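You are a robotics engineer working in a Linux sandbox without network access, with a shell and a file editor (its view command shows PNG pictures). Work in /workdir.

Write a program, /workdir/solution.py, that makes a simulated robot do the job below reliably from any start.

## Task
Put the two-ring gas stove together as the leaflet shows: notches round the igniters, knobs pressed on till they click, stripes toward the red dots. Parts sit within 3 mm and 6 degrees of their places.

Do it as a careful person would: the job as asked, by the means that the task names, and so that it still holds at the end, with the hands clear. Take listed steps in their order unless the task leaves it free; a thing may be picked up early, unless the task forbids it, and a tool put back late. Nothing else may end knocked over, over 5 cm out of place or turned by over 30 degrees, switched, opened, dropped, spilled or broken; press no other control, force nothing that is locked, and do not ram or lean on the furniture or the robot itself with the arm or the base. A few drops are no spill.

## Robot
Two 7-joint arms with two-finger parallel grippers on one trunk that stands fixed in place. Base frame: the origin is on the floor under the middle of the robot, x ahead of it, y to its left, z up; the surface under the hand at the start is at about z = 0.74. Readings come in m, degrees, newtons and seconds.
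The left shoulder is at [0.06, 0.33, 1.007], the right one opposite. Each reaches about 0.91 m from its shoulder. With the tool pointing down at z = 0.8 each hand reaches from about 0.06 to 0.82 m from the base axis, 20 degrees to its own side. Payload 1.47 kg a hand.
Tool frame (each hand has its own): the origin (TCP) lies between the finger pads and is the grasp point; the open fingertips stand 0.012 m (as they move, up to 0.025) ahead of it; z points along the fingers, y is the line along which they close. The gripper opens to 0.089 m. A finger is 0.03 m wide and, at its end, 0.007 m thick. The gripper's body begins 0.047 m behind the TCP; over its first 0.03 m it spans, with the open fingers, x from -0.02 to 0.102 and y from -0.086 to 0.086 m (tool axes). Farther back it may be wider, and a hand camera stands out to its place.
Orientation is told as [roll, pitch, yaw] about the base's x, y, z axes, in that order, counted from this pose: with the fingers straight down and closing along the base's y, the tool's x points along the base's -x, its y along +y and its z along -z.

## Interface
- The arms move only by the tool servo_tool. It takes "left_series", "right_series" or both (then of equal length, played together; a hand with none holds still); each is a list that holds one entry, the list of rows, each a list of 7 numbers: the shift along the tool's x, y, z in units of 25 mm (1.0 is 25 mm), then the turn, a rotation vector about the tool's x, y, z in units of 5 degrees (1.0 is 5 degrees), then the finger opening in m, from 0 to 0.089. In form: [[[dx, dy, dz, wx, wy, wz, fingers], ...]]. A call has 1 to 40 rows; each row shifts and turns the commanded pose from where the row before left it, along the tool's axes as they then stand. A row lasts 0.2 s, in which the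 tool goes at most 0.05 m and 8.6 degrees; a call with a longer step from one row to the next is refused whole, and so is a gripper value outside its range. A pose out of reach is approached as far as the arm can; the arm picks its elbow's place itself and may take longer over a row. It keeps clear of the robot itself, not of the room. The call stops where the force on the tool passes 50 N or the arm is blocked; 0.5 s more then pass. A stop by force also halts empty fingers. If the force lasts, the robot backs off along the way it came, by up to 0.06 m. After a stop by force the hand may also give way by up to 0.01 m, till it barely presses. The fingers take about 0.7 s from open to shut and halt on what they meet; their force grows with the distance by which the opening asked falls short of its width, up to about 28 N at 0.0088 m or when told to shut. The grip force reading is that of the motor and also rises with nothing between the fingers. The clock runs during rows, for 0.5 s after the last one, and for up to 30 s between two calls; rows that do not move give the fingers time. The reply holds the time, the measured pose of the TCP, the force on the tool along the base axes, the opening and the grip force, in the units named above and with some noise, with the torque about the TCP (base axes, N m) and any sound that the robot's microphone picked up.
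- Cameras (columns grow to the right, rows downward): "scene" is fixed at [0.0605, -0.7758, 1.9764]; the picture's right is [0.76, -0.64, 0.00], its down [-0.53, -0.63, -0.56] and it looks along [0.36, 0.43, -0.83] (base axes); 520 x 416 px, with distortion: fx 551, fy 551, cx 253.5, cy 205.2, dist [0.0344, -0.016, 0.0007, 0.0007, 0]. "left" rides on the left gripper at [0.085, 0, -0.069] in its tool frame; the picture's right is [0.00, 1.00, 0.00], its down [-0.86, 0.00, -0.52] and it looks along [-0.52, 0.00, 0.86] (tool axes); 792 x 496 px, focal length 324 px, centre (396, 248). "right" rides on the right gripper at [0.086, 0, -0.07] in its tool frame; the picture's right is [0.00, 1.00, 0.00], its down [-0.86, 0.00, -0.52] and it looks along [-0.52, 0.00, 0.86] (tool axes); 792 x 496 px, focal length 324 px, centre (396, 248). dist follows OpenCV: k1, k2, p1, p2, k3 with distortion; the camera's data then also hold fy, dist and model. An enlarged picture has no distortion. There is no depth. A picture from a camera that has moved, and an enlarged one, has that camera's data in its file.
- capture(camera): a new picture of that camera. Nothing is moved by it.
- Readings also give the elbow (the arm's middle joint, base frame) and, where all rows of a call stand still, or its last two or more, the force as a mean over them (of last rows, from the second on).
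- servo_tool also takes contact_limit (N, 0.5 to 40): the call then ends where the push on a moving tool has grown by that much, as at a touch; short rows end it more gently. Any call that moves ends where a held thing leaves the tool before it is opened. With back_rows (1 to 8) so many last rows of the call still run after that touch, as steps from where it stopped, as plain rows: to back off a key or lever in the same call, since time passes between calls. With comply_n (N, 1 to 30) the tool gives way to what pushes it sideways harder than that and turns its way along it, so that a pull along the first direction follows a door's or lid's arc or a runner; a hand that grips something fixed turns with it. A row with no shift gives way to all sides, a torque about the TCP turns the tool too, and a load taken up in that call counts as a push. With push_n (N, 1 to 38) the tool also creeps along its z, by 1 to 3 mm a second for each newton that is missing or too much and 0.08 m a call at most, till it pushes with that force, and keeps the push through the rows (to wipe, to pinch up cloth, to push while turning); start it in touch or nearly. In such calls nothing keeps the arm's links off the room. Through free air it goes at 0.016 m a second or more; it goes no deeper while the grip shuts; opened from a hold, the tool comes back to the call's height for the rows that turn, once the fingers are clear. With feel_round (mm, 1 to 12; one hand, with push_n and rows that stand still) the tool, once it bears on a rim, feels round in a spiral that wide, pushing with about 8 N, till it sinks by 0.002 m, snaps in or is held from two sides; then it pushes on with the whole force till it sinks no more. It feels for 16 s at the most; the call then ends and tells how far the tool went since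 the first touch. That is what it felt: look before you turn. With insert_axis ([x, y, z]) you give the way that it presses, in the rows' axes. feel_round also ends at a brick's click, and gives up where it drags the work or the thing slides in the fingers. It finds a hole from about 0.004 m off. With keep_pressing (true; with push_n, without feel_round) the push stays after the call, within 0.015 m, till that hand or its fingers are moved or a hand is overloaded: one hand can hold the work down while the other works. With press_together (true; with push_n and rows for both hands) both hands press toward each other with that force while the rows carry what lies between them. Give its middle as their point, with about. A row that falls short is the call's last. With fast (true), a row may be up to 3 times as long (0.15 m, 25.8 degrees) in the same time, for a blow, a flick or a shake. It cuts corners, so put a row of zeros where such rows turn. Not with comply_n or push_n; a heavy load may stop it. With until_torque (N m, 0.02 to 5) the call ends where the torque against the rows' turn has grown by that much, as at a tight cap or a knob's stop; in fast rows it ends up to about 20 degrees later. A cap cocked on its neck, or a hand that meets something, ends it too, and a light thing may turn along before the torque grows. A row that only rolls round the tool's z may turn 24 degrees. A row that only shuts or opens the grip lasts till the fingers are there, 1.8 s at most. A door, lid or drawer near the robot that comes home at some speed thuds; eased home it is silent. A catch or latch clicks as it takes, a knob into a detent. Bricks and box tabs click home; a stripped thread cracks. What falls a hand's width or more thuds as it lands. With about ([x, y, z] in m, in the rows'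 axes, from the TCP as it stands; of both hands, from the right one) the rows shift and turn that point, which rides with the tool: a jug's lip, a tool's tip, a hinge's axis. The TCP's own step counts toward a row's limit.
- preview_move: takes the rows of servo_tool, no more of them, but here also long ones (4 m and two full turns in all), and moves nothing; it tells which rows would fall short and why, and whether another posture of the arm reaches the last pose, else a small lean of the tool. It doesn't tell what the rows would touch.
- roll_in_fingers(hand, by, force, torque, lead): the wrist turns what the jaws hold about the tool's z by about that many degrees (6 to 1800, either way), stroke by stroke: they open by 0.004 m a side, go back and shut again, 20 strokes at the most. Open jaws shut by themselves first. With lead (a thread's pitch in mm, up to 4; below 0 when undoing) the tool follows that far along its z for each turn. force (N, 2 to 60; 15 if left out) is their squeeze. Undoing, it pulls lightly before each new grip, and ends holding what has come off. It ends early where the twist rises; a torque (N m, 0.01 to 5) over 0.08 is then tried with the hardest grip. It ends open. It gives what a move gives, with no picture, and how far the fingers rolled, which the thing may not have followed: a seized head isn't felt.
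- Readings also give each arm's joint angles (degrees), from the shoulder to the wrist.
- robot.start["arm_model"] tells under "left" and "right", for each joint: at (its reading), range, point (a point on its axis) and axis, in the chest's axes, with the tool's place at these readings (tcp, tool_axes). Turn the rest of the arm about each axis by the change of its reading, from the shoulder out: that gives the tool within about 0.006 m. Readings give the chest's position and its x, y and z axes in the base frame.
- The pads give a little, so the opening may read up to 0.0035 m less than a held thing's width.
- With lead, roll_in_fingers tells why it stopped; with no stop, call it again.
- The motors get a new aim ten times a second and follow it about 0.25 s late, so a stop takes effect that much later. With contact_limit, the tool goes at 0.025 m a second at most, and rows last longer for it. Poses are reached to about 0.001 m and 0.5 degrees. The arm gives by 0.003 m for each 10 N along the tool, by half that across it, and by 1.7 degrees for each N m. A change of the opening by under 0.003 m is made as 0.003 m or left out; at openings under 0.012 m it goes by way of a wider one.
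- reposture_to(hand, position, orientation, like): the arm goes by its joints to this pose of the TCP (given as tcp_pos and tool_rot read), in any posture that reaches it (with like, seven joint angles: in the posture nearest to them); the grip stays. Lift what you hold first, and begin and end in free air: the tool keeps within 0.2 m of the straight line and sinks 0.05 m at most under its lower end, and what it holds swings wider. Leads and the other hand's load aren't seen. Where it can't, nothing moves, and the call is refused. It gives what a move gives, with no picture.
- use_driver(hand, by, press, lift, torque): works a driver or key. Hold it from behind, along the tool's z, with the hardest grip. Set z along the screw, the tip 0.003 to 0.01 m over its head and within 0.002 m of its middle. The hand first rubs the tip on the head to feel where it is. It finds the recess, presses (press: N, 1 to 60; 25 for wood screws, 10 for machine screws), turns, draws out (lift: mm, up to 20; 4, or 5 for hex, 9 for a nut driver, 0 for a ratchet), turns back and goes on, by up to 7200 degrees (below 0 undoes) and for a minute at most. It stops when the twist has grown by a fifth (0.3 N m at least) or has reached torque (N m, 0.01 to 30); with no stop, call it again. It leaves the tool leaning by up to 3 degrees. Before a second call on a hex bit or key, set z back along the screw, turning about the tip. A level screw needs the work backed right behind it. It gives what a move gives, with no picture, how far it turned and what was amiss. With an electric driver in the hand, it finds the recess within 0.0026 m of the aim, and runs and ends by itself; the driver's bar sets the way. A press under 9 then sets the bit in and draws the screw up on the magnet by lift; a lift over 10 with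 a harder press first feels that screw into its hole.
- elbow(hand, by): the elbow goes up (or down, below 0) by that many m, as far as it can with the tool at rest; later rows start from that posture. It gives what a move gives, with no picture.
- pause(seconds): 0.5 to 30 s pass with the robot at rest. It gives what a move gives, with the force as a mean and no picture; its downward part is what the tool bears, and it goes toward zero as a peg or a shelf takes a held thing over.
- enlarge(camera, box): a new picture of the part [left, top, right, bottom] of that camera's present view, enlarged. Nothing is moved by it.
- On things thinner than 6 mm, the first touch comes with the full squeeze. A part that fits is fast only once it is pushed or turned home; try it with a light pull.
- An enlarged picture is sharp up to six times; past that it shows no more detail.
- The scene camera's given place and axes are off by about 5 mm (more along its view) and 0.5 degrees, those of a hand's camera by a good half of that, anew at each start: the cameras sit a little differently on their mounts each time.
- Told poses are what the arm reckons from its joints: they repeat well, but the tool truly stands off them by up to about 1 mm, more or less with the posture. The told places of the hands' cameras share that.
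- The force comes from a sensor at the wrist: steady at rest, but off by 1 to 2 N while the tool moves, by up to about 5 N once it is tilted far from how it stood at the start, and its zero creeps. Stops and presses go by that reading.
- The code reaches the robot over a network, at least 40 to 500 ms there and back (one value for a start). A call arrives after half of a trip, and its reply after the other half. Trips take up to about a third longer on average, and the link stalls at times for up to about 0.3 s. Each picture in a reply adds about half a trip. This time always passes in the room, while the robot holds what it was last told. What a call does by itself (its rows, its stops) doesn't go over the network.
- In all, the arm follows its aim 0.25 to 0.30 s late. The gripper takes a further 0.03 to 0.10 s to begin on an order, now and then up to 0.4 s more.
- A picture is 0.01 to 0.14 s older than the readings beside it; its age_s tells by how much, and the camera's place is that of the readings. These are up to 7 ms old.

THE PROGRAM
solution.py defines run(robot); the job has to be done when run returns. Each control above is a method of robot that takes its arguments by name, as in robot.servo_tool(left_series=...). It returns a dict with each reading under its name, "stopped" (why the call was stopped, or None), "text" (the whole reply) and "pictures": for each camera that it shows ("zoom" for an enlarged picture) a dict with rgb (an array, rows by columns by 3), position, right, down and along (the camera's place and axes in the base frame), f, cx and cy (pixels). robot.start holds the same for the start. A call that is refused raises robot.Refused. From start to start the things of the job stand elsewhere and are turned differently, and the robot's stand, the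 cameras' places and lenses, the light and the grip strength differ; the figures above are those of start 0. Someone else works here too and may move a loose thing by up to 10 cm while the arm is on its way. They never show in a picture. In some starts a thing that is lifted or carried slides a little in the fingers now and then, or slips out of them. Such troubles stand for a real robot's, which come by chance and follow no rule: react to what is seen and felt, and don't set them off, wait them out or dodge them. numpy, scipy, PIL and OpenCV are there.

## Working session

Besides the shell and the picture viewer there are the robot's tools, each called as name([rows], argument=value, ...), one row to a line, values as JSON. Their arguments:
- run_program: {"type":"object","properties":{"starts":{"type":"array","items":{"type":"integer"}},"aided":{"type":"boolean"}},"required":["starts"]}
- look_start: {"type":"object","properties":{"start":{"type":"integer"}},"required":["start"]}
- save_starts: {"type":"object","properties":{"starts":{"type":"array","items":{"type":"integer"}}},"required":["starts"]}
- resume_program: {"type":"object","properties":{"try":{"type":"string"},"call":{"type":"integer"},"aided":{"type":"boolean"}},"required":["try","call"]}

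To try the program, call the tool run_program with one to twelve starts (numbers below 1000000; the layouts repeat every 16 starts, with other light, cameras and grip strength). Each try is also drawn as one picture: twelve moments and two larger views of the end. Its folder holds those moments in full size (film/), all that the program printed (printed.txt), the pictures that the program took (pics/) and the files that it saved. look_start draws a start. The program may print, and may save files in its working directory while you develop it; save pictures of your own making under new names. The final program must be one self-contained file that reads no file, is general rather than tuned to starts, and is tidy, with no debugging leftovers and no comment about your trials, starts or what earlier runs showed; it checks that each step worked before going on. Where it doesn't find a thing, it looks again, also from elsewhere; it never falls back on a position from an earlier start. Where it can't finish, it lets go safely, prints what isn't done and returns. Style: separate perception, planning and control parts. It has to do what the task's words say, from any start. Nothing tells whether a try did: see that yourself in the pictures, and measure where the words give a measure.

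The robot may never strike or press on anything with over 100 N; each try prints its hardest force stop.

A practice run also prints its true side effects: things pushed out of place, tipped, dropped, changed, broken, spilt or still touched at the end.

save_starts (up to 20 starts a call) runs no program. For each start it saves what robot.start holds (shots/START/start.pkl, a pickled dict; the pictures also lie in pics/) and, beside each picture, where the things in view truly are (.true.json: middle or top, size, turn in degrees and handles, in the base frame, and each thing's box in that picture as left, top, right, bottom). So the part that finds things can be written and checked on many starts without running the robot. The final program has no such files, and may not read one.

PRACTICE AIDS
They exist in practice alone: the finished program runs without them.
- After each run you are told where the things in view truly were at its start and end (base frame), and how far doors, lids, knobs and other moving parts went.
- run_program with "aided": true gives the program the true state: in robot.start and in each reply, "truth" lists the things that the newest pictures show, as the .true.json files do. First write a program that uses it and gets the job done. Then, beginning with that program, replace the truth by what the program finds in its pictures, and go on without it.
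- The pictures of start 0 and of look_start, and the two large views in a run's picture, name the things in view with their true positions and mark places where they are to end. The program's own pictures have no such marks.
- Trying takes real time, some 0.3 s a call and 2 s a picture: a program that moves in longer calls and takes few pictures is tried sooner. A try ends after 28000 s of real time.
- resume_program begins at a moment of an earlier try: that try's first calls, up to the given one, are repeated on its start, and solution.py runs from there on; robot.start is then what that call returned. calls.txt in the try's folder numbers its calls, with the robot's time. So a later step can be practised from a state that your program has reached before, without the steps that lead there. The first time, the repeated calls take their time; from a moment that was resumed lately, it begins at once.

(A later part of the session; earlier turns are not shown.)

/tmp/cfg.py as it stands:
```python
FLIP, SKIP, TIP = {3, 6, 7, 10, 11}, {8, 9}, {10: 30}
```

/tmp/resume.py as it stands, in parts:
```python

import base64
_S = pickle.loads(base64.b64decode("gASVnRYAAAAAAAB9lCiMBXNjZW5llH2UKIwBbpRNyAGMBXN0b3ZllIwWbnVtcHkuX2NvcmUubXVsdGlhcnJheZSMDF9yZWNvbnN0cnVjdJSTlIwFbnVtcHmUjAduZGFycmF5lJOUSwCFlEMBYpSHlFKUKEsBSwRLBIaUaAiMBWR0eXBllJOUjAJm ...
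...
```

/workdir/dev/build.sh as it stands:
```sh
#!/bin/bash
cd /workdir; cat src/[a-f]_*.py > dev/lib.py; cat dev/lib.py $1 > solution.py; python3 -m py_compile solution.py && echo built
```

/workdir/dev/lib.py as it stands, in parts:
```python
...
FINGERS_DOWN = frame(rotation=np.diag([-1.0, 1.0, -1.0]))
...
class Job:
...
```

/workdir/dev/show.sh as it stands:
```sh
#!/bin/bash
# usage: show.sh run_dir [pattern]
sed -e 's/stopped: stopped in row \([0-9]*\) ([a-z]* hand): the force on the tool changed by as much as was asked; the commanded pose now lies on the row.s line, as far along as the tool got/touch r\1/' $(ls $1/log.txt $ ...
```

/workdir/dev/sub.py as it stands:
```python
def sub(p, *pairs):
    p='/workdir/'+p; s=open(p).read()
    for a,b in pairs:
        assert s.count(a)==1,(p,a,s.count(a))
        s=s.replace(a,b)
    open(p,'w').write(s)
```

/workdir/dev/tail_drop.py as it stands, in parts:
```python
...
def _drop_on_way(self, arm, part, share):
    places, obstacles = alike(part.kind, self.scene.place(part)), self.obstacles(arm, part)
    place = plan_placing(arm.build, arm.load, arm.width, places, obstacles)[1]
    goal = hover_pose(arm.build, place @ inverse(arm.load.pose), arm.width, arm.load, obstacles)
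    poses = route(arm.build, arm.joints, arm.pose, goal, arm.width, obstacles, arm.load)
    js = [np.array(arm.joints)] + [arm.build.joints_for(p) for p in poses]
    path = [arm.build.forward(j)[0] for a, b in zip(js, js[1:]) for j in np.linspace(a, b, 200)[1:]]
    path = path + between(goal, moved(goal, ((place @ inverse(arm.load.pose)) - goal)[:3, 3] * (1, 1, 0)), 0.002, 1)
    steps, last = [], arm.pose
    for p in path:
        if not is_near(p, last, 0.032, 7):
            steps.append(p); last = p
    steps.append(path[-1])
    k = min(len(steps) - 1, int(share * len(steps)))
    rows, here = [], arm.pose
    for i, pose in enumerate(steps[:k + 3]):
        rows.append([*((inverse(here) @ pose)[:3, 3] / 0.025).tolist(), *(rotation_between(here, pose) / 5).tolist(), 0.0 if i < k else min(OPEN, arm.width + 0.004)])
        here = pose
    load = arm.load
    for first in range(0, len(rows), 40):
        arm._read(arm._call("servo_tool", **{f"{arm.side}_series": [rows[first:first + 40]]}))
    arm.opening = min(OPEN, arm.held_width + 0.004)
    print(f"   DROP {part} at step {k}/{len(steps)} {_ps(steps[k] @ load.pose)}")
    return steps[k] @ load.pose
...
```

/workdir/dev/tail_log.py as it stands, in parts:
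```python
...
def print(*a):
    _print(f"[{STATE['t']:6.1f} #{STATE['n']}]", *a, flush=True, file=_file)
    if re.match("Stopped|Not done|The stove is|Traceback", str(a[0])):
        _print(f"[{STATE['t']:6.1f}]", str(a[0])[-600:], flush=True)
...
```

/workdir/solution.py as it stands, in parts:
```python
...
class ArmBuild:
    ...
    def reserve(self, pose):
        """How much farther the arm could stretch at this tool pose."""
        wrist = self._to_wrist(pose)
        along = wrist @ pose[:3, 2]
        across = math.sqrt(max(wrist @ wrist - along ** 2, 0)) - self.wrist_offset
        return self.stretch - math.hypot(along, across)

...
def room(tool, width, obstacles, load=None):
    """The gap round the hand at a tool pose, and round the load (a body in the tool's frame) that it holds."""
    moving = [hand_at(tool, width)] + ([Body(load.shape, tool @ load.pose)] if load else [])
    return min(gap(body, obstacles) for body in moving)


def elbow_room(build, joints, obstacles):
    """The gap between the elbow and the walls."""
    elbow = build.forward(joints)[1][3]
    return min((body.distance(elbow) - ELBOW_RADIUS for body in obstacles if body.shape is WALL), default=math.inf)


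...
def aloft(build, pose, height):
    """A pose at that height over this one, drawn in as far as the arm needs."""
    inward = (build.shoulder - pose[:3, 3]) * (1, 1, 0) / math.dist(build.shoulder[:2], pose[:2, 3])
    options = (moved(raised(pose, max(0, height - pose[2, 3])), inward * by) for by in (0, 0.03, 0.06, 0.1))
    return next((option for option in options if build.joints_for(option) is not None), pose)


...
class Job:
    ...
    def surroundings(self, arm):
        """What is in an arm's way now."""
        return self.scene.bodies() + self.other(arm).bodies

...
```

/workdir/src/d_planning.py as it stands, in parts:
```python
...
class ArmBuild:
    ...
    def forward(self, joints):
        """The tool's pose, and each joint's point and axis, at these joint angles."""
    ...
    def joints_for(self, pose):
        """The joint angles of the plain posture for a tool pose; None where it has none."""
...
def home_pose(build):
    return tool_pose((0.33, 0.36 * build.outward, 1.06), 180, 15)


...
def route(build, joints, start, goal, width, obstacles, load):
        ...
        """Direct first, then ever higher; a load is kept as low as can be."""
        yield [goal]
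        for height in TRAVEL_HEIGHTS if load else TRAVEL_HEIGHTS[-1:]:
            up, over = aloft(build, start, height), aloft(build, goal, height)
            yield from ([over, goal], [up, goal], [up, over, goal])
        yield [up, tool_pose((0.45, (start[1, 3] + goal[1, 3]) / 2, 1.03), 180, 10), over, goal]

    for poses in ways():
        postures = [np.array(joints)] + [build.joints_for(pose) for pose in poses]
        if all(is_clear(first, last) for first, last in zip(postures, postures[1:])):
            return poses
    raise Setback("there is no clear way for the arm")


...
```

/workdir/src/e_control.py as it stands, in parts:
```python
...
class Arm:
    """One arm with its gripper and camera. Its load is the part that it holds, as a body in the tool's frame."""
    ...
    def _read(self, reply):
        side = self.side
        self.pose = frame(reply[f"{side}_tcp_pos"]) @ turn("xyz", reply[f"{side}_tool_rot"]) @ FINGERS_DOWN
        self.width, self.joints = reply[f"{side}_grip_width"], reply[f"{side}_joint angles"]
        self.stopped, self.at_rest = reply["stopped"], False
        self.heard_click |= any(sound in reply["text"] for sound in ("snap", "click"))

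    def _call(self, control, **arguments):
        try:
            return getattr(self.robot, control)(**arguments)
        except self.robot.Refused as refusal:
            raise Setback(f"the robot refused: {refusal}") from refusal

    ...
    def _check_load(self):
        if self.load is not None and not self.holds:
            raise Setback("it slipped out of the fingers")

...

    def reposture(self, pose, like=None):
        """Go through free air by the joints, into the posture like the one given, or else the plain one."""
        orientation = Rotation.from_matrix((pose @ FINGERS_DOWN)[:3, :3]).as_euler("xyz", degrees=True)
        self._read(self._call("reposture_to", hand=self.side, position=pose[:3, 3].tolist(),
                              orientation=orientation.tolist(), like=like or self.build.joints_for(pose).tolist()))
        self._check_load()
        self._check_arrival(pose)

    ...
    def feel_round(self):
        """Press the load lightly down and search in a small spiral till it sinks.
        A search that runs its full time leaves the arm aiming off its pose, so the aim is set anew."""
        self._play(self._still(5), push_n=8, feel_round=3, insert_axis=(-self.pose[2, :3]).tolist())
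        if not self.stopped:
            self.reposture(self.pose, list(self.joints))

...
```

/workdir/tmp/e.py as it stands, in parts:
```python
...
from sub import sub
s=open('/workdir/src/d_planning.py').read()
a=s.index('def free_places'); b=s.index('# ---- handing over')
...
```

```bash
cd /workdir && python3 - <<'EOF'
import sys; sys.path.insert(0,'dev')
from sub import sub
sub('src/e_control.py',
('''    def reposture(self, pose, like=None):
        """Go through free air by the joints, into the posture like the one given, or else the plain one."""
        orientation = Rotation.from_matrix((pose @ FINGERS_DOWN)[:3, :3]).as_euler("xyz", degrees=True)
        self._read(self._call("reposture_to", hand=self.side, position=pose[:3, 3].tolist(),
                              orientation=orientation.tolist(), like=like or self.build.joints_for(pose).tolist()))
        self._check_load()
''','''    def reposture(self, pose, like=None, splits=2):
        """Go through free air by the joints, into the posture like the one given, or else the plain one.
        A swing that is refused as a whole is made in halves."""
        like = self.build.joints_for(pose) if like is None else like
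        orientation = Rotation.from_matrix((pose @ FINGERS_DOWN)[:3, :3]).as_euler("xyz", degrees=True)
        try:
            self._read(self._call("reposture_to", hand=self.side, position=pose[:3, 3].tolist(),
                                  orientation=orientation.tolist(), like=like.tolist()))
        except Setback:
            if not splits:
                raise
            middle = (self.joints + like) / 2
            self.reposture(self.build.forward(middle)[0], middle, splits - 1)
            self.reposture(pose, like, splits - 1)
        self._check_load()
'''),
('reply[f"{side}_joint angles"]','np.array(reply[f"{side}_joint angles"])'),
("self.reposture(self.pose, list(self.joints))","self.reposture(self.pose, self.joints)"))
sub('src/d_planning.py',("postures = [np.array(joints)] + [","postures = [joints] + ["))
EOF
cat > /tmp/t_split.py <<'EOF'


def run(robot):
    job = Job(robot); np.set_printoptions(precision=3, suppress=True)
    c0 = Arm._call
    def c(self, control, **a):
        try:
            r = c0(self, control, **a); print("     ok", np.round(a["like"]), "got", r[f"{self.side}_joint angles"], r["stopped"]); return r
        except Setback as e:
            print("     REFUSED", np.round(a["like"]), e); raise
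    for arm in reversed(job.arms):
        arm.reposture(home_pose(arm.build))
    Arm._call = c
    L, R = job.arms
    for arm, a, b in [(L, [31,-24,0,150,0,54,31], [8,31,0,112,97,85,-131]), (L, [40,13,0,113,0,53,0], [8,29,0,113,97,85,-137]), (R, [9,-28,0,163,0,45,14], [7,31,0,112,95,85,-130]),
                      (R, [9,-34,0,158,0,57,-166], [7,30,0,114,97,85,138]), (R, [6,42,0,65,48,58,-99], [41,-3,0,135,-108,30,123])]:
        print(arm.side, a, b)
        for j in (a, b):
            j = np.array(j, float)
            try:
                arm.reposture(arm.build.forward(j)[0], j)
            except Setback as e:
                print("   FAILED", e)
        arm.reposture(home_pose(arm.build))
EOF
dev/build.sh /tmp/t_split.py
```

```text
built
```

run_program(starts=[73], aided=true)

```text
start 73: the program ran to its end; ended at 62 s after 17 calls; force stops 0; side effects: none; picture: runs/032_start73/film.png
truly, at the start (base frame, m): two-ring gas stove middle [0.526, 0.0, 0.778], turned -90.0 degrees; drip dish middle [0.394, 0.487, 0.754], turned 165.0 degrees; large burner head middle [0.476, 0.271, 0.757], turned -126.0 degrees; large flame ring middle [0.558, 0.27, 0.754], turned -91.0 degrees; large burner lid middle [0.339, 0.165, 0.744], turned -15.0 degrees; round pan support middle [0.625, 0.452, 0.771], turned 93.0 degrees; drip dish middle [0.407, -0.428, 0.755], turned 140.0 degrees; small burner head middle [0.46, -0.263, 0.757], turned -59.0 degrees; small flame ring middle [0.548, -0.245, 0.754], turned 102.0 degrees; small burner lid middle [0.315, -0.174, 0.744], turned 157.0 degrees; round pan support middle [0.664, -0.406, 0.771], turned 177.0 degrees; stove knob middle [0.346, 0.008, 0.753], turned 90.0 degrees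; stove knob middle [0.339, -0.284, 0.762], turned 85.0 degrees; grey drying board middle [0.49, -0.343, 0.744], turned -94.0 degrees; stove leaflet middle [0.794, -0.039, 0.873], turned -90.0 degrees; grey drying board middle [0.512, 0.349, 0.744], turned -91.0 degrees
truly, at the end (base frame, m): two-ring gas stove middle [0.526, 0.0, 0.778], turned -90.0 degrees; drip dish middle [0.394, 0.487, 0.754], turned 165.0 degrees; large burner head middle [0.476, 0.271, 0.757], turned -126.0 degrees; large flame ring middle [0.558, 0.27, 0.754], turned -91.0 degrees; large burner lid middle [0.339, 0.165, 0.744], turned -15.0 degrees; round pan support middle [0.625, 0.452, 0.771], turned 93.0 degrees; drip dish middle [0.407, -0.428, 0.755], turned 140.0 degrees; small burner head middle [0.46, -0.263, 0.757], turned -59.0 degrees; small flame ring middle [0.548, -0.245, 0.754], turned 102.0 degrees; small burner lid middle [0.315, -0.174, 0.744], turned 157.0 degrees; round pan support middle [0.664, -0.406, 0.771], turned 177.0 degrees; stove knob middle [0.346, 0.008, 0.753], turned 90.0 degrees; stove knob middle [0.339, -0.284, 0.762], turned 85.0 degrees; grey drying board middle [0.49, -0.343, 0.744], turned -94.0 degrees; grey drying board middle [0.512, 0.349, 0.744], turned -91.0 degrees
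left [31, -24, 0, 150, 0, 54, 31] [8, 31, 0, 112, 97, 85, -131]
     ok [ 31. -24.   0. 150.   0.  54.  31.] got [29.9, -23.8, 1.1, 149.7, 0.5, 54.3, 30.6] None
     ok [   8.   31.    0.  112.   97.   85. -131.] got [7.3, 30.8, 0.9, 112.2, 96.8, 84.3, -131.0] None
     ok [ -8. -55.   0. 148.   2.  73.  -8.] got [-7.8, -55.4, -0.1, 147.9, 2.0, 72.6, -8.1] None
left [40, 13, 0, 113, 0, 53, 0] [8, 29, 0, 113, 97, 85, -137]
     ok [ 40.  13.   0. 113.   0.  53.   0.] got [39.7, 12.8, 0.1, 113.3, 0.2, 52.8, -0.2] None
     ok [   8.   29.    0.  113.   97.   85. -137.] got [6.8, 29.1, 1.3, 112.9, 96.4, 84.8, -136.9] None
     ok [ -8. -55.   0. 148.   2.  73.  -8.] got [-7.5, -55.2, -0.4, 147.9, 1.8, 72.5, -8.1] None
right [9, -28, 0, 163, 0, 45, 14] [7, 31, 0, 112, 95, 85, -130]
     ok [  9. -28.   0. 163.   0.  45.  14.] got [8.6, -28.0, 0.8, 163.0, 0.2, 45.0, 13.9] None
     ok [   7.   31.    0.  112.   95.   85. -130.] got [4.8, 30.9, 2.6, 112.0, 94.2, 83.8, -129.8] None
     ok [ -8. -55.   0. 148.   2.  73.  -8.] got [-7.8, -55.2, 0.0, 147.7, 1.9, 72.8, -8.0] None
right [9, -34, 0, 158, 0, 57, -166] [7, 30, 0, 114, 97, 85, 138]
     ok [   9.  -34.    0.  158.    0.   57. -166.] got [9.7, -33.8, -0.7, 157.7, -0.3, 57.3, -165.8] None
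     ok [  7.  30.   0. 114.  97.  85. 138.] got [4.2, 30.1, 3.2, 114.0, 96.2, 83.8, 137.8] None
     ok [ -8. -55.   0. 148.   2.  73.  -8.] got [-7.7, -55.3, -0.2, 148.0, 1.8, 72.4, -8.3] None
right [6, 42, 0, 65, 48, 58, -99] [41, -3, 0, 135, -108, 30, 123]
     ok [  6.  42.   0.  65.  48.  58. -99.] got [6.5, 42.3, -1.0, 64.4, 48.6, 58.8, -98.8] None
     ok [  41.   -3.    0.  135. -108.   30.  123.] got [39.1, -2.9, 2.0, 135.0, -108.4, 30.2, 123.3] None
     ok [ -8. -55.   0. 148.   2.  73.  -8.] got [-7.6, -55.2, -0.4, 147.8, 2.0, 72.5, -8.3] None
```

```bash
cd /workdir && python3 dev/mkresume.py 031_start73 429 && cat > /tmp/t_split.py <<'EOF'


def run(robot):
    job = Job(robot); np.set_printoptions(precision=3, suppress=True)
    arm = job.arms[0]; j0 = arm.joints.copy(); p0 = arm.pose.copy()
    print("start", j0, arm.pose[:3, 3], arm.width, job.arms[1].joints)
    def attempt(j):
        j = np.array(j, float)
        try:
            arm.reposture(arm.build.forward(j)[0], j, 0); print("ok     ", j, arm.joints, arm.pose[:3, 3]); ok = True
        except Setback as e:
            print("REFUSED", j, e); ok = False
        if ok:
            arm.reposture(p0, j0)
        return ok
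    for j7 in (-137, -107, -77, -47, 13, 100):
        attempt([8, 29, 0, 113, 97, 85, j7])
    attempt([8, 20, 0, 113, 97, 85, -137])
    j = np.array([8, 29, 0, 113, 97, 85, -137.])
    try:
        arm.reposture(arm.build.forward(j)[0], j); print("split ok", arm.joints)
    except Setback as e:
        print("split failed", e, arm.joints)
EOF
dev/build.sh "/tmp/resume.py /tmp/t_split.py"; sed -i 's/^import base64$/import base64, pickle/' solution.py
```

```text
scene at 407 [6, 7, 10, 11]
built
```

resume_program(try="031_start73", call=437)

```text
start 73: the program ran to its end; ended at 913 s after 15 calls; force stops 0; side effects: stove cover l is still touched; picture: runs/033_start73/film.png
truly, at the start (base frame, m): two-ring gas stove middle [0.526, 0.0, 0.778], turned -90.0 degrees; drip dish middle [0.394, 0.487, 0.754], turned 165.0 degrees; large burner head middle [0.476, 0.271, 0.757], turned -126.0 degrees; large flame ring middle [0.558, 0.27, 0.754], turned -91.0 degrees; large burner lid middle [0.339, 0.165, 0.744], turned -15.0 degrees; round pan support middle [0.625, 0.452, 0.771], turned 93.0 degrees; drip dish middle [0.407, -0.428, 0.755], turned 140.0 degrees; small burner head middle [0.46, -0.263, 0.757], turned -59.0 degrees; small flame ring middle [0.548, -0.245, 0.754], turned 102.0 degrees; small burner lid middle [0.315, -0.174, 0.744], turned 157.0 degrees; round pan support middle [0.664, -0.406, 0.771], turned 177.0 degrees; stove knob middle [0.346, 0.008, 0.753], turned 90.0 degrees; stove knob middle [0.339, -0.284, 0.762], turned 85.0 degrees; grey drying board middle [0.49, -0.343, 0.744], turned -94.0 degrees; stove leaflet middle [0.794, -0.039, 0.873], turned -90.0 degrees; grey drying board middle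 [0.512, 0.349, 0.744], turned -91.0 degrees
truly, at the end (base frame, m): two-ring gas stove middle [0.527, 0.0, 0.778], turned -90.0 degrees; drip dish middle [0.545, 0.093, 0.802], turned 117.0 degrees; large burner head middle [0.546, 0.093, 0.808], turned -90.0 degrees; large flame ring middle [0.545, 0.093, 0.817], turned -137.0 degrees; large burner lid middle [0.565, -0.001, 0.962], turned 0.0 degrees; round pan support middle [0.625, 0.452, 0.771], turned 93.0 degrees; drip dish middle [0.545, -0.093, 0.802], turned -176.0 degrees; small burner head middle [0.546, -0.093, 0.808], turned -90.0 degrees; small flame ring middle [0.546, -0.092, 0.817], turned 73.0 degrees; small burner lid middle [0.315, -0.174, 0.744], turned 157.0 degrees; round pan support middle [0.664, -0.406, 0.771], turned 177.0 degrees; stove knob middle [0.346, 0.008, 0.753], turned 90.0 degrees; stove knob middle [0.339, -0.284, 0.762], turned 85.0 degrees; stove leaflet middle [0.794, -0.039, 0.873], turned -90.0 degrees; grey drying board middle [0.49, -0.343, 0.744], turned -94.0 degrees; grey drying board middle [0.512, 0.349, 0.744], turned -91.0 degrees
start [ 39.7  13.5   0.2 113.1   0.1  53.5  -0.5] [ 0.456 -0.002  0.891] 0.0544 [ -7.7 -55.5  -0.3 148.1   2.   72.5  -8.5]
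REFUSED [   8.   29.    0.  113.   97.   85. -137.] the robot refused: it found no way there; nothing moved
ok      [   8.   29.    0.  113.   97.   85. -107.] [   6.8   28.9    1.5  113.    96.6   84.3 -107.3] [0.564 0.019 0.957]
ok      [  8.  29.   0. 113.  97.  85. -77.] [  5.8  29.    2.5 112.9  96.2  83.9 -77.2] [0.565 0.019 0.957]
ok      [  8.  29.   0. 113.  97.  85. -47.] [  6.   29.    2.4 113.1  96.4  84.  -47.3] [0.564 0.019 0.957]
ok      [  8.  29.   0. 113.  97.  85.  13.] [  8.5  29.1  -0.5 112.8  97.1  85.2  13.4] [0.565 0.019 0.957]
ok      [  8.  29.   0. 113.  97.  85. 100.] [  5.3  28.8   3.2 113.1  96.   83.4 100.2] [0.564 0.02  0.958]
REFUSED [   8.   20.    0.  113.   97.   85. -137.] the robot refused: it found no way there; nothing moved
split ok [   6.8   28.9    1.5  113.1   96.7   84.3 -137.2]
```

```bash
cd /workdir; echo 'DROPS_EACH, DROP_CHANCE, PHOTOS = 1, 0.4, False' > /tmp/cfg.py; sed -i 's/    js = \[np.array(arm.joints)\]/    js = [arm.joints]/' dev/tail_drop.py; dev/build.sh "dev/tail_log.py dev/tail_drop.py /tmp/cfg.py"
```

```text
built
```

run_program(starts=[81,82,84,87], aided=true)

```text
start 81: the program ran to its end; ended at 455 s after 275 calls; force stops 0; side effects: none; picture: runs/034_start81/film.png
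truly, at the start (base frame, m): two-ring gas stove middle [0.626, 0.0, 0.778], turned -90.0 degrees; drip dish middle [0.517, 0.425, 0.755], turned -107.0 degrees; large burner head middle [0.556, 0.299, 0.757], turned -96.0 degrees; large flame ring middle [0.636, 0.237, 0.754], turned 76.0 degrees; large burner lid middle [0.88, 0.314, 0.744], turned -42.0 degrees; round pan support middle [0.709, 0.457, 0.772], turned -24.0 degrees; drip dish middle [0.504, -0.474, 0.755], turned 90.0 degrees; small burner head middle [0.567, -0.258, 0.757], turned 109.0 degrees; small flame ring middle [0.663, -0.273, 0.754], turned -92.0 degrees; small burner lid middle [0.741, -0.276, 0.753], turned -92.0 degrees; round pan support middle [0.697, -0.437, 0.772], turned 12.0 degrees; stove knob middle [0.418, 0.315, 0.753], turned 148.0 degrees; stove knob middle [0.453, -0.298, 0.762], turned -54.0 degrees; grey drying board middle [0.613, -0.35, 0.744], turned -92.0 degrees; grey drying board middle [0.606, 0.335, 0.744], turned -90.0 degrees
truly, at the end (base frame, m): two-ring gas stove middle [0.627, 0.0, 0.778], turned -90.0 degrees; drip dish middle [0.645, 0.093, 0.802], turned -137.0 degrees; large burner head middle [0.646, 0.093, 0.808], turned -90.0 degrees; large flame ring middle [0.646, 0.093, 0.817], turned -45.0 degrees; large burner lid middle [0.686, 0.14, 0.81], turned -13.0 degrees; round pan support middle [0.709, 0.457, 0.772], turned -24.0 degrees; drip dish middle [0.645, -0.092, 0.802], turned 136.0 degrees; small burner head middle [0.646, -0.093, 0.808], turned -90.0 degrees; small flame ring middle [0.646, -0.093, 0.817], turned -92.0 degrees; small burner lid middle [0.741, -0.276, 0.753], turned -92.0 degrees; round pan support middle [0.697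, -0.437, 0.772], turned 12.0 degrees; stove knob middle [0.418, 0.315, 0.753], turned 148.0 degrees; stove knob middle [0.453, -0.298, 0.762], turned -54.0 degrees; grey drying board middle [0.606, 0.335, 0.744], turned -90.0 degrees; stove leaflet middle [0.953, 0.037, 0.873], turned -96.0 degrees; grey drying board middle [0.613, -0.35, 0.744], turned -92.0 degrees
[ 454.6] Stopped: the large burner lid couldn't be put in place.
[ 454.6] Stopped: there is no clear way for the arm.
[ 454.6] Not done: large burner lid, small burner lid, pan support of the large burner, pan support of the small burner, knob of the large burner, knob of the small burner.

start 82: the program ran to its end; ended at 1707 s after 891 calls; force stops 0; side effects: none; picture: runs/034_start82/film.png
truly, at the start (base frame, m): two-ring gas stove middle [0.676, 0.0, 0.778], turned -90.0 degrees; drip dish middle [0.512, 0.412, 0.755], turned -33.0 degrees; large burner head middle [0.63, 0.268, 0.757], turned -124.0 degrees; large flame ring middle [0.712, 0.269, 0.754], turned -89.0 degrees; large burner lid middle [0.79, 0.27, 0.753], turned -89.0 degrees; round pan support middle [0.802, 0.449, 0.77], turned -127.0 degrees; drip dish middle [0.565, -0.459, 0.755], turned 66.0 degrees; small burner head middle [0.612, -0.272, 0.757], turned -52.0 degrees; small flame ring middle [0.694, -0.268, 0.754], turned -87.0 degrees; small burner lid middle [0.772, -0.264, 0.753], turned -87.0 degrees; round pan support middle [0.768, -0.37, 0.772], turned -2.0 degrees; stove knob middle [0.493, 0.077, 0.753], turned 4.0 degrees; stove knob middle [0.501, -0.116, 0.753], turned 11.0 degrees; grey drying board middle [0.665, 0.347, 0.744], turned -89.0 degrees
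truly, at the end (base frame, m): two-ring gas stove middle [0.677, 0.0, 0.778], turned -90.0 degrees; drip dish middle [0.696, 0.093, 0.802], turned -64.0 degrees; large burner head middle [0.695, 0.094, 0.808], turned -89.0 degrees; large flame ring middle [0.696, 0.094, 0.817], turned -45.0 degrees; large burner lid middle [0.696, 0.094, 0.823], turned 64.0 degrees; round pan support middle [0.696, 0.094, 0.819], turned 180.0 degrees; drip dish middle [0.695, -0.094, 0.802], turned 92.0 degrees; small burner head middle [0.696, -0.093, 0.808], turned -90.0 degrees; small flame ring middle [0.696, -0.093, 0.817], turned -68.0 degrees; small burner lid middle [0.697, -0.093, 0.823], turned -73.0 degrees; round pan support middle [0.696, -0.093, 0.819], turned 90.0 degrees; stove knob middle [0.573, 0.093, 0.812], turned -90.0 degrees; stove knob middle [0.573, -0.093, 0.812], turned -92.0 degrees
[1706.4] The stove is together.

start 84: the program ran to its end; ended at 966 s after 569 calls; force stops 0; side effects: none; picture: runs/034_start84/film.png
truly, at the start (base frame, m): two-ring gas stove middle [0.495, -0.03, 0.778], turned -180.0 degrees; drip dish middle [0.395, 0.469, 0.755], turned 50.0 degrees; large burner head middle [0.487, 0.308, 0.757], turned -88.0 degrees; large flame ring middle [0.563, 0.271, 0.754], turned -95.0 degrees; large burner lid middle [0.55, 0.166, 0.744], turned 56.0 degrees; round pan support middle [0.614, 0.498, 0.769], turned 143.0 degrees; drip dish middle [0.407, -0.428, 0.755], turned 83.0 degrees; small burner head middle [0.494, -0.277, 0.757], turned 66.0 degrees; small flame ring middle [0.558, -0.251, 0.754], turned -86.0 degrees; small burner lid middle [0.62, -0.308, 0.753], turned -21.0 degrees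; round pan support middle [0.615, -0.465, 0.77], turned -84.0 degrees; stove knob middle [0.306, 0.315, 0.753], turned 148.0 degrees; stove knob middle [0.358, -0.256, 0.762], turned 63.0 degrees; grey drying board middle [0.517, -0.332, 0.744], turned -86.0 degrees
truly, at the end (base frame, m): two-ring gas stove middle [0.495, -0.03, 0.778], turned -180.0 degrees; drip dish middle [0.402, -0.049, 0.802], turned -25.0 degrees; large burner head middle [0.588, -0.049, 0.808], turned -180.0 degrees; large burner lid middle [0.589, -0.05, 0.823], turned -94.0 degrees; round pan support middle [0.588, -0.048, 0.819], turned 0.0 degrees; drip dish middle [0.589, -0.049, 0.802], turned 115.0 degrees; small burner head middle [0.403, -0.049, 0.808], turned 179.0 degrees; small flame ring middle [0.403, -0.048, 0.817], turned 94.0 degrees; small burner lid middle [0.403, -0.048, 0.823], turned 28.0 degrees; round pan support middle [0.402, -0.049, 0.819], turned 0.0 degrees; stove knob middle [0.402, 0.073, 0.812], turned -180.0 degrees; stove knob middle [0.588, 0.073, 0.812], turned -179.0 degrees; grey drying board middle [0.517, -0.332, 0.744], turned -86.0 degrees; grey drying board middle [0.522, 0.352, 0.744], turned -95.0 degrees
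[ 965.9] The stove is together.

start 87: the program ran to its end; ended at 709 s after 413 calls; force stops 0; side effects: none; picture: runs/034_start87/film.png
truly, at the start (base frame, m): two-ring gas stove middle [0.673, -0.047, 0.778], turned -89.0 degrees; drip dish middle [0.573, 0.362, 0.755], turned -97.0 degrees; large burner head middle [0.607, 0.224, 0.757], turned -128.0 degrees; large flame ring middle [0.689, 0.22, 0.754], turned -93.0 degrees; large burner lid middle [0.767, 0.216, 0.753], turned -93.0 degrees; round pan support middle [0.738, 0.365, 0.772], turned 74.0 degrees; drip dish middle [0.526, -0.515, 0.754], turned -93.0 degrees; small burner head middle [0.646, -0.343, 0.757], turned -159.0 degrees; small flame ring middle [0.707, -0.306, 0.754], turned -91.0 degrees; small burner lid middle [0.484, -0.185, 0.744], turned 177.0 degrees; round pan support middle [0.833, -0.423, 0.771], turned -27.0 degrees; stove knob middle [0.468, 0.322, 0.758], turned 34.0 degrees; stove knob middle [0.479, 0.042, 0.753], turned -32.0 degrees; grey drying board middle [0.659, -0.383, 0.744], turned -91.0 degrees
truly, at the end (base frame, m): two-ring gas stove middle [0.673, -0.047, 0.778], turned -89.0 degrees; drip dish middle [0.69, 0.047, 0.802], turned -144.0 degrees; large burner head middle [0.689, 0.047, 0.808], turned -89.0 degrees; large burner lid middle [0.69, 0.047, 0.823], turned -91.0 degrees; round pan support middle [0.691, 0.047, 0.819], turned 1.0 degrees; drip dish middle [0.693, -0.138, 0.802], turned -46.0 degrees; small burner head middle [0.694, -0.139, 0.808], turned -89.0 degrees; small burner lid middle [0.694, -0.139, 0.823], turned 148.0 degrees; round pan support middle [0.694, -0.138, 0.819], turned 1.0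 degrees; stove knob middle [0.567, 0.044, 0.812], turned -89.0 degrees; stove knob middle [0.571, -0.142, 0.812], turned -89.0 degrees
[ 709.2] The stove is together.
```

```bash
cd /workdir; for d in runs/034_*; do echo "--- $d"; W=210 dev/show.sh $d "Trouble|stopped [0-9-]|leant|hardest|Stopped|DROP|step (set|turn)|Traceback|Error|NOT|couldn't|look_for.*0.09"; done; W=200 dev/show.sh runs/034_start81 | grep -A22 "DROP large burner lid"
```

```text
--- runs/034_start81
[ 245.2 #157]    DROP small burner head at step 5/24 (0.5845 -0.2221 0.8221 yaw 63.3 tilt 0.3)
[ 247.3 #159] Trouble with the small burner head: it slipped out of the fingers.
[ 297.3 #181]    look_for 3 views (0.09,) ['w2.07 q1.35 (0.5747 -0.2445 0.7490 yaw 31.2 tilt 0.6) err[0.59 0.51 0.47 0.65 0.19]']
[ 449.1 #271]    DROP large burner lid at step 10/15 (0.6645 0.1211 0.8524 yaw 29.0 tilt 6.4)
[ 451.2 #273] Trouble with the large burner lid: it slipped out of the fingers.
[ 454.6 #275] Trouble with the large burner lid: there is no clear way for the arm.
[ 454.6 #275] Trouble with the large burner lid: there is no clear way for the arm.
[ 454.6 #275] Trouble with the large burner lid: there is no clear way for the arm.
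[ 454.6 #275] Trouble with the large burner lid: there is no clear way for the arm.
[ 454.6 #275] Trouble with the large burner lid: there is no clear way for the arm.
[ 454.6 #275] Trouble with the large burner lid: there is no clear way for the arm.
[ 454.6 #275] Trouble with the large burner lid: there is no clear way for the arm.
[ 454.6 #275] Trouble with the large burner lid: there is no clear way for the arm.
[ 454.6 #275] Trouble with the large burner lid: there is no clear way for the arm.
[ 454.6 #275] Trouble with the large burner lid: there is no clear way for the arm.
[ 454.6 #275] Trouble with the large burner lid: there is no clear way for the arm.
[ 454.6 #275] Stopped: the large burner lid couldn't be put in place.
[ 454.6 #275] Stopped: there is no clear way for the arm.
--- runs/034_start82
[ 174.4 #101]    DROP drip dish of the small burner at step 2/13 (0.6052 -0.3666 0.8202 yaw 14.0 tilt 0.3)
[ 176.6 #103] Trouble with the drip dish of the small burner: it slipped out of the fingers.
[ 222.1 #125]    look_for 3 views (0.09,) ['w1.56 q1.05 (0.6019 -0.3772 0.7493 yaw -0.0 tilt 0.0) err[-0.14 -0.2   0.69  0.02  0.  ]']
[ 319.4 #188]    DROP small burner head at step 0/7 (0.6244 -0.2423 0.8205 yaw -148.8 tilt 0.0)
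[ 321.6 #190] Trouble with the small burner head: it slipped out of the fingers.
[ 374.7 #212]    look_for 3 views (0.09,) ['w2.13 q1.38 (0.6155 -0.2702 0.7490 yaw -143.5 tilt 0.4) err[ 0.48 -0.3   0.55  0.42  0.52]']
[ 435.1 #248]    DROP large flame ring at step 4/8 (0.6675 0.1351 0.8333 yaw -36.3 tilt 0.1)
[ 437.3 #250] Trouble with the large flame ring: it slipped out of the fingers.
[ 457.4 #262]    look_for 3 views (0.18,) ['w0.75 q0.83 (0.6791 0.1603 0.8037 yaw 73.5 tilt 20.9) err[-0.33  0.25 -1.15 -0.09  0.  ]']
[ 479.5 #272]    look_for 3 views (0.09,) ['w1.52 q1.17 (0.6791 0.1602 0.8040 yaw 73.5 tilt 21.0) err[-0.33  0.1  -0.83  0.03  0.  ]']
[ 540.5 #309]    DROP small flame ring at step 4/7 (0.6608 -0.1105 0.8357 yaw 14.2 tilt 0.0)
[ 542.8 #311] Trouble with the small flame ring: it slipped out of the fingers.
[ 586.8 #335]    look_for 3 views (0.09,) ['w1.47 q1.16 (0.6685 -0.1316 0.8063 yaw 69.6 tilt 27.0) err[-0.    0.36  0.16 -0.02  0.  ]']
[ 655.7 #375]    DROP large burner lid at step 2/8 (0.7514 0.1929 0.8446 yaw 5.5 tilt 0.7)
[ 657.9 #377] Trouble with the large burner lid: it slipped out of the fingers.
[ 678.1 #389]    look_for 3 views (0.18,) ['w0.06 q0.55 (0.6995 0.0978 0.8161 yaw 0.0 tilt 3.9) err[ -61.31 -109.41   55.64 -116.15    0.  ]']
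[ 702.7 #401]    look_for 3 views (0.09,) []
[ 781.8 #436]    look_for 3 views (0.09,) ['w0.14 q0.78 (0.7009 -0.0914 0.8207 yaw -70.5 tilt 21.7) ']
[ 781.8 #436] Trouble with the large burner lid: it isn't to be seen.
[ 802.9 #446]    look_for 3 views (0.18,) ['w0.07 q0.56 (0.6997 0.0978 0.8161 yaw 0.0 tilt 3.1) err[ -61.12 -109.37   55.59 -116.93    0.  ]', 'w0.03 q0.58 (0.6833 0.1195 0.8340 yaw 123.4 tilt 80.3) err[-80.01 
[ 830.7 #458]    look_for 3 views (0.09,) ['w0.03 q0.59 (0.6824 0.1113 0.8424 yaw 125.1 tilt 84.5) err[-81.15 -92.06  77.81 -35.49   0.  ]']
[ 853.6 #470]    look_for 3 views (0.09,) []
[ 923.1 #505]    look_for 3 views (0.09,) []
[ 923.1 #505]    look_for 8 views () ['w0.13 q0.62 (0.6907 0.0916 0.8188 yaw 0.0 tilt 19.5) ', 'w0.07 q0.58 (0.7589 0.2138 0.7787 yaw -103.0 tilt 119.8) ']
[ 973.0 #517]    look_for 3 views (0.09,) []
[ 993.5 #527]    look_for 3 views (0.09,) ['w0.31 q0.89 (0.7607 0.2048 0.7633 yaw 79.1 tilt 60.2) err[  0.3    1.66   0.57 -59.85   0.  ]']
[ 993.5 #527]    grip: left step set_aside cost 1.0 tilt 10 spin 264 open 0.062
[1091.3 #573]    look_for 3 views (0.09,) ['w1.17 q0.95 (0.5921 0.0013 0.8042 yaw -105.3 tilt 179.8) err[ 0.05  0.29 -0.26 -0.2   0.  ]']
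[1091.3 #573]    grip: left step turn_over cost 1.7 tilt 0 spin 182 open 0.069
[1309.4 #696]    DROP pan support of the small burner at step 4/15 (0.7405 -0.2758 0.8333 yaw 79.6 tilt 0.2)
[1311.6 #698] Trouble with the pan support of the small burner: it slipped out of the fingers.
[1354.8 #720]    look_for 3 views (0.09,) ['w0.85 q0.91 (0.7410 -0.2911 0.7491 yaw -18.0 tilt 0.2) err[-0.1  -0.17  0.12  0.25  0.04]']
[1443.9 #767] Trouble with the knob of the large burner: the left hand didn't get where it was sent (out of reach).
[1461.0 #777]    look_for 3 views (0.18,) ['w1.03 q1.00 (0.5731 0.0935 0.7986 yaw 0.6 tilt 0.4) err[ 0.13  0.46 -0.37  0.44  0.59]', 'w0.13 q0.76 (0.6725 -0.0456 0.8273 yaw -154.7 tilt 87.3) err[ 112.1  -135.42
[1501.9 #789]    look_for 3 views (0.09,) ['w1.95 q1.43 (0.5732 0.0935 0.7987 yaw 0.4 tilt 0.5) err[ 0.21  0.42 -0.32  0.49  0.41]']
[1569.9 #826]    DROP knob of the small burner at step 7/16 (0.5211 -0.1025 0.8180 yaw 44.0 tilt 0.1)
[1572.1 #828] Trouble with the knob of the small burner: it slipped out of the fingers.
[1632.0 #850]    look_for 3 views (0.09,) ['w1.68 q1.42 (0.5211 -0.1046 0.7399 yaw 52.3 tilt 0.3) err[ 0.05  0.31 -0.08  0.29 -0.74]']
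--- runs/034_start84
[ 200.5 #126]    DROP large burner head at step 6/14 (0.5662 0.1475 0.8301 yaw 130.3 tilt 0.2)
[ 202.6 #128] Trouble with the large burner head: it slipped out of the fingers.
[ 252.6 #150]    look_for 3 views (0.09,) ['w2.05 q1.36 (0.5621 0.1691 0.7485 yaw 133.9 tilt 1.4) err[-0.67  0.12  0.03 -0.63 -0.09]']
[ 311.2 #184]    DROP small burner head at step 3/17 (0.4776 -0.2230 0.8204 yaw 6.1 tilt 0.2)
[ 313.3 #186] Trouble with the small burner head: it slipped out of the fingers.
[ 364.7 #208]    look_for 3 views (0.09,) ['w2.15 q1.38 (0.4762 -0.2287 0.7486 yaw -0.4 tilt 0.3) err[1.17 0.27 0.06 0.29 0.64]']
[ 459.8 #269]    DROP small flame ring at step 7/10 (0.3965 -0.0880 0.8366 yaw 58.0 tilt 0.0)
[ 461.9 #271] Trouble with the small flame ring: it slipped out of the fingers.
[ 506.5 #295]    look_for 3 views (0.09,) ['w1.67 q1.23 (0.4211 -0.1128 0.8040 yaw 0.0 tilt 26.9) err[ 0.72 -0.2  -0.11 -0.13  0.  ]']
[ 609.9 #356]    DROP small burner lid at step 6/13 (0.4829 -0.1285 0.8439 yaw 18.4 tilt 1.4)
[ 612.0 #358] Trouble with the small burner lid: it slipped out of the fingers.
[ 658.9 #382]    look_for 3 views (0.09,) ['w0.74 q1.12 (0.4985 -0.1373 0.7965 yaw -0.0 tilt 0.2) err[ 0.48 -0.32  0.96  0.24  0.  ]']
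[ 759.8 #440]    DROP pan support of the small burner at step 4/19 (0.5797 -0.3206 0.8362 yaw 74.3 tilt 4.9)
[ 762.0 #442] Trouble with the pan support of the small burner: it slipped out of the fingers.
[ 806.8 #464]    look_for 3 views (0.09,) ['w1.03 q0.99 (0.5876 -0.3367 0.7489 yaw -107.6 tilt 0.2) err[ 0.51 -0.69 -0.15  0.16  0.39]']
--- runs/034_start87
[ 587.7 #341]    look_for 3 views (0.09,) ['w2.02 q1.46 (0.4724 0.3220 0.7457 yaw 123.3 tilt 19.8) err[-0.04  0.21 -0.04 -0.21 -0.7 ]', 'w0.10 q0.66 (0.4444 0.3170 0.7543 yaw -63.0 tilt 62.1) err[-34.96  -3.09 
[ 449.1 #271]    DROP large burner lid at step 10/15 (0.6645 0.1211 0.8524 yaw 29.0 tilt 6.4)
[ 451.2 #273]    LANDED {'name': 'large burner lid', 'centre': [0.686, 0.14, 0.81], 'size': [0.055, 0.055, 0.009], 'yaw': -13.0, 'tilt': 21, 'foot_top_z': [0.792, 0.828]}
[ 451.2 #273] Trouble with the large burner lid: it slipped out of the fingers.
[ 451.2 #273] == large burner lid (try 2)
[ 454.6 #275] Trouble with the large burner lid: there is no clear way for the arm.
[ 454.6 #275] == large burner lid (try 3)
[ 454.6 #275] Trouble with the large burner lid: there is no clear way for the arm.
[ 454.6 #275] == large burner lid (try 4)
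[ 454.6 #275] Trouble with the large burner lid: there is no clear way for the arm.
[ 454.6 #275] == large burner lid (try 5)
[ 454.6 #275] Trouble with the large burner lid: there is no clear way for the arm.
[ 454.6 #275] == large burner lid (try 6)
[ 454.6 #275] Trouble with the large burner lid: there is no clear way for the arm.
[ 454.6 #275] == large burner lid (try 7)
[ 454.6 #275] Trouble with the large burner lid: there is no clear way for the arm.
[ 454.6 #275] == large burner lid (try 8)
[ 454.6 #275] Trouble with the large burner lid: there is no clear way for the arm.
[ 454.6 #275] == large burner lid (try 9)
[ 454.6 #275] Trouble with the large burner lid: there is no clear way for the arm.
[ 454.6 #275] == large burner lid (try 10)
[ 454.6 #275] Trouble with the large burner lid: there is no clear way for the arm.
[ 454.6 #275] == large burner lid (try 11)
[ 454.6 #275] Trouble with the large burner lid: there is no clear way for the arm.
```

```bash
cd /workdir && tail -5 runs/034_start81/calls.txt; python3 dev/mkresume.py 034_start81 275 && cat > /tmp/t_dead.py <<'EOF'


def run(robot):
    job = Job(robot); np.set_printoptions(precision=3, suppress=True, linewidth=200)
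    arm = job.arms[0]; b = arm.build
    print("start", arm.joints, arm.pose[:3, 3], arm.width, job.arms[1].joints, "plain", b.joints_for(arm.pose), b.reserve(arm.pose))
    print(repr(arm.pose))
    obstacles = job.surroundings(arm); goal = home_pose(b)
    P = [arm.joints] + [b.joints_for(p) for p in (aloft(b, arm.pose, 0.96), goal)]
    for a, c in zip(P, P[1:]):
        if a is None or c is None:
            print("None"); continue
        S = np.linspace(a, c, 10); T = [b.forward(x)[0] for x in S]
        print(a, c, np.array([room(t, arm.width, obstacles) for t in T]), np.array([t[2, 3] for t in T]), np.array([elbow_room(b, x, obstacles) for x in S]))
EOF
dev/build.sh "/tmp/resume.py /tmp/t_dead.py"; sed -i 's/^import base64$/import base64, pickle/' solution.py dev/mkresume.py; W=200 dev/show.sh runs/034_start82 | grep -B14 -A6 "didn't get where"
```

```text
271 449.1 s servo_tool
272 451.2 s pause
273 451.3 s capture
274 452.7 s servo_tool
275 454.6 s servo_tool
scene at 275 [6, 7, 8, 9, 10, 11]
built
[1395.1 #742] The pan support of the small burner is in place.
[1395.1 #742] == knob of the large burner (try 1)
[1401.4 #747]      remeasure: q 1.62 (0.4934 0.0769 0.7410 yaw 94.5 tilt 0.9) moved [-0.62  0.21  2.59] [ 1.55  1.69 -0.65] err[ 0.36 -0.35  1.    0.87  0.46]
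[1401.4 #747]      remeasure: q 1.62 (0.4934 0.0768 0.7411 yaw 94.5 tilt 0.8) moved [-0.   -0.02  0.12] [-0.02  0.03 -0.01] err[ 0.38 -0.34  1.11  0.85  0.45]
[1401.4 #747]    grip: left step install cost 1.2 tilt 0 spin 305 open 0.024
[1408.5 #751]      remeasure: q 1.53 (0.4935 0.0769 0.7391 yaw 94.5 tilt 0.9) moved [ 0.01 -0.1  -0.98] [-0.07 -0.86  0.04] err[ 0.49 -0.33 -0.87  0.86  0.5 ]
[1408.5 #751]      remeasure: q 1.53 (0.4936 0.0769 0.7391 yaw 94.7 tilt 1.3) moved [ 0.04 -0.11  0.01] [ 0.16 -0.4   0.17] err[ 0.64 -0.36 -0.86  1.26  0.67]
[1415.6 #754]    grasp: left width 0.0112
[1421.9 #758]      measure_load: q 1.55 (0.5355 0.0935 0.8237 yaw 0.1 tilt 0.1) moved [-0.5  -0.26  0.09] [-0.13  0.01 -0.07] err[-0.49 -0.53 -0.31  0.07  0.13]
[1421.9 #759]      guide: match 0.83 (0.5729 0.0932 0.7961 yaw -0.0 tilt 0.0) moved [ 0.01 -0.25 -0.07]
[1428.8 #762]    ~ left servo_tool {'contact_limit': 4.5} | row 12 (left hand): touch |  F [0.5, 0.1, -0.1]
[1428.8 #762]    lower: left over 1.3 mm
[1432.5 #763]    ~ left servo_tool {'contact_limit': 24} | row 15 (left hand): touch |  F [-0.2, 0.5, 1.5]
[1439.9 #765]    ~ left servo_tool {'contact_limit': 34} | None | heard: snap F [-12.5, 6.4, 25.5]
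[1443.9 #767] Trouble with the knob of the large burner: the left hand didn't get where it was sent (out of reach).
[1443.9 #767] == knob of the large burner (try 2)
[1461.0 #777]    look_for 3 views (0.18,) ['w1.03 q1.00 (0.5731 0.0935 0.7986 yaw 0.6 tilt 0.4) err[ 0.13  0.46 -0.37  0.44  0.59]', 'w0.13 q0.76 (0.6725 -0.0456 0.8273 yaw -154.7 tilt 87.3) err[ 112.
[1501.9 #789]    look_for 3 views (0.09,) ['w1.95 q1.43 (0.5732 0.0935 0.7987 yaw 0.4 tilt 0.5) err[ 0.21  0.42 -0.32  0.49  0.41]']
[1501.9 #789]    grip: left step install cost 0.0 tilt 0 spin 205 open 0.024
[1512.4 #793]      remeasure: q 1.44 (0.5732 0.0935 0.7987 yaw 0.4 tilt 0.4) moved [ 0.02 -0.03  1.7 ] [ 0.45  0.02 -0.  ] err[ 0.18  0.38 -0.29  0.45  0.41]
[1512.4 #793]      remeasure: q 1.50 (0.5735 0.0934 0.7992 yaw 0.4 tilt 0.6) moved [ 0.32 -0.11  0.48] [-0.04 -0.47  0.  ] err[0.39 0.28 0.19 0.61 0.41]
```

resume_program(try="034_start81", call=275)

```text
start 81: the program ran to its end; ended at 455 s after 0 calls; force stops 0; side effects: none; picture: runs/035_start81/film.png
truly, at the start (base frame, m): two-ring gas stove middle [0.626, 0.0, 0.778], turned -90.0 degrees; drip dish middle [0.517, 0.425, 0.755], turned -107.0 degrees; large burner head middle [0.556, 0.299, 0.757], turned -96.0 degrees; large flame ring middle [0.636, 0.237, 0.754], turned 76.0 degrees; large burner lid middle [0.88, 0.314, 0.744], turned -42.0 degrees; round pan support middle [0.709, 0.457, 0.772], turned -24.0 degrees; drip dish middle [0.504, -0.474, 0.755], turned 90.0 degrees; small burner head middle [0.567, -0.258, 0.757], turned 109.0 degrees; small flame ring middle [0.663, -0.273, 0.754], turned -92.0 degrees; small burner lid middle [0.741, -0.276, 0.753], turned -92.0 degrees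; round pan support middle [0.697, -0.437, 0.772], turned 12.0 degrees; stove knob middle [0.418, 0.315, 0.753], turned 148.0 degrees; stove knob middle [0.453, -0.298, 0.762], turned -54.0 degrees; grey drying board middle [0.613, -0.35, 0.744], turned -92.0 degrees; grey drying board middle [0.606, 0.335, 0.744], turned -90.0 degrees
truly, at the end (base frame, m): two-ring gas stove middle [0.627, 0.0, 0.778], turned -90.0 degrees; drip dish middle [0.645, 0.093, 0.802], turned -137.0 degrees; large burner head middle [0.646, 0.093, 0.808], turned -90.0 degrees; large flame ring middle [0.646, 0.093, 0.817], turned -45.0 degrees; large burner lid middle [0.686, 0.14, 0.81], turned -13.0 degrees; round pan support middle [0.709, 0.457, 0.772], turned -24.0 degrees; drip dish middle [0.645, -0.092, 0.802], turned 136.0 degrees; small burner head middle [0.646, -0.093, 0.808], turned -90.0 degrees; small flame ring middle [0.646, -0.093, 0.817], turned -92.0 degrees; small burner lid middle [0.741, -0.276, 0.753], turned -92.0 degrees; round pan support middle [0.697, -0.437, 0.772], turned 12.0 degrees; stove knob middle [0.418, 0.315, 0.753], turned 148.0 degrees; stove knob middle [0.453, -0.298, 0.762], turned -54.0 degrees; grey drying board middle [0.606, 0.335, 0.744], turned -90.0 degrees; stove leaflet middle [0.953, 0.037, 0.873], turned -96.0 degrees; grey drying board middle [0.613, -0.35, 0.744], turned -92.0 degrees
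start [111.2  34.  -81.2 130.8  15.7  15.9  35.7] [0.56  0.083 0.929] 0.0707 [ -7.7 -55.2  -0.3 147.9   1.9  72.6  -8.2] plain [ 31.053   5.872   0.    126.417 -58.677  29.336  88.631] 0.25833322969644057
array([[ 0.765,  0.169,  0.622,  0.56 ],
       [ 0.125, -0.986,  0.114,  0.083],
       [ 0.632, -0.009, -0.775,  0.929],
       [ 0.   ,  0.   ,  0.   ,  1.   ]])
[111.2  34.  -81.2 130.8  15.7  15.9  35.7] [ 31.71    2.783   0.    125.51  -53.139  31.994  82.69 ] [0.03  0.03  0.03  0.018 0.014 0.022 0.03  0.03  0.03  0.03 ] [0.929 0.888 0.858 0.842 0.837 0.845 0.862 0.888 0.921 0.96 ] [0.315 0.307 0.294 0.278 0.26  0.24  0.22  0.201 0.185 0.172]
[ 31.71    2.783   0.    125.51  -53.139  31.994  82.69 ] [ -8.06  -55.263   0.    147.883   2.179  72.541  -8.434] [0.03 0.03 0.03 0.03 0.03 0.03 0.03 0.03 0.03 0.03] [0.96  0.988 1.011 1.029 1.042 1.05  1.056 1.059 1.06  1.06 ] [0.172 0.153 0.137 0.127 0.121 0.121 0.125 0.135 0.149 0.167]
```

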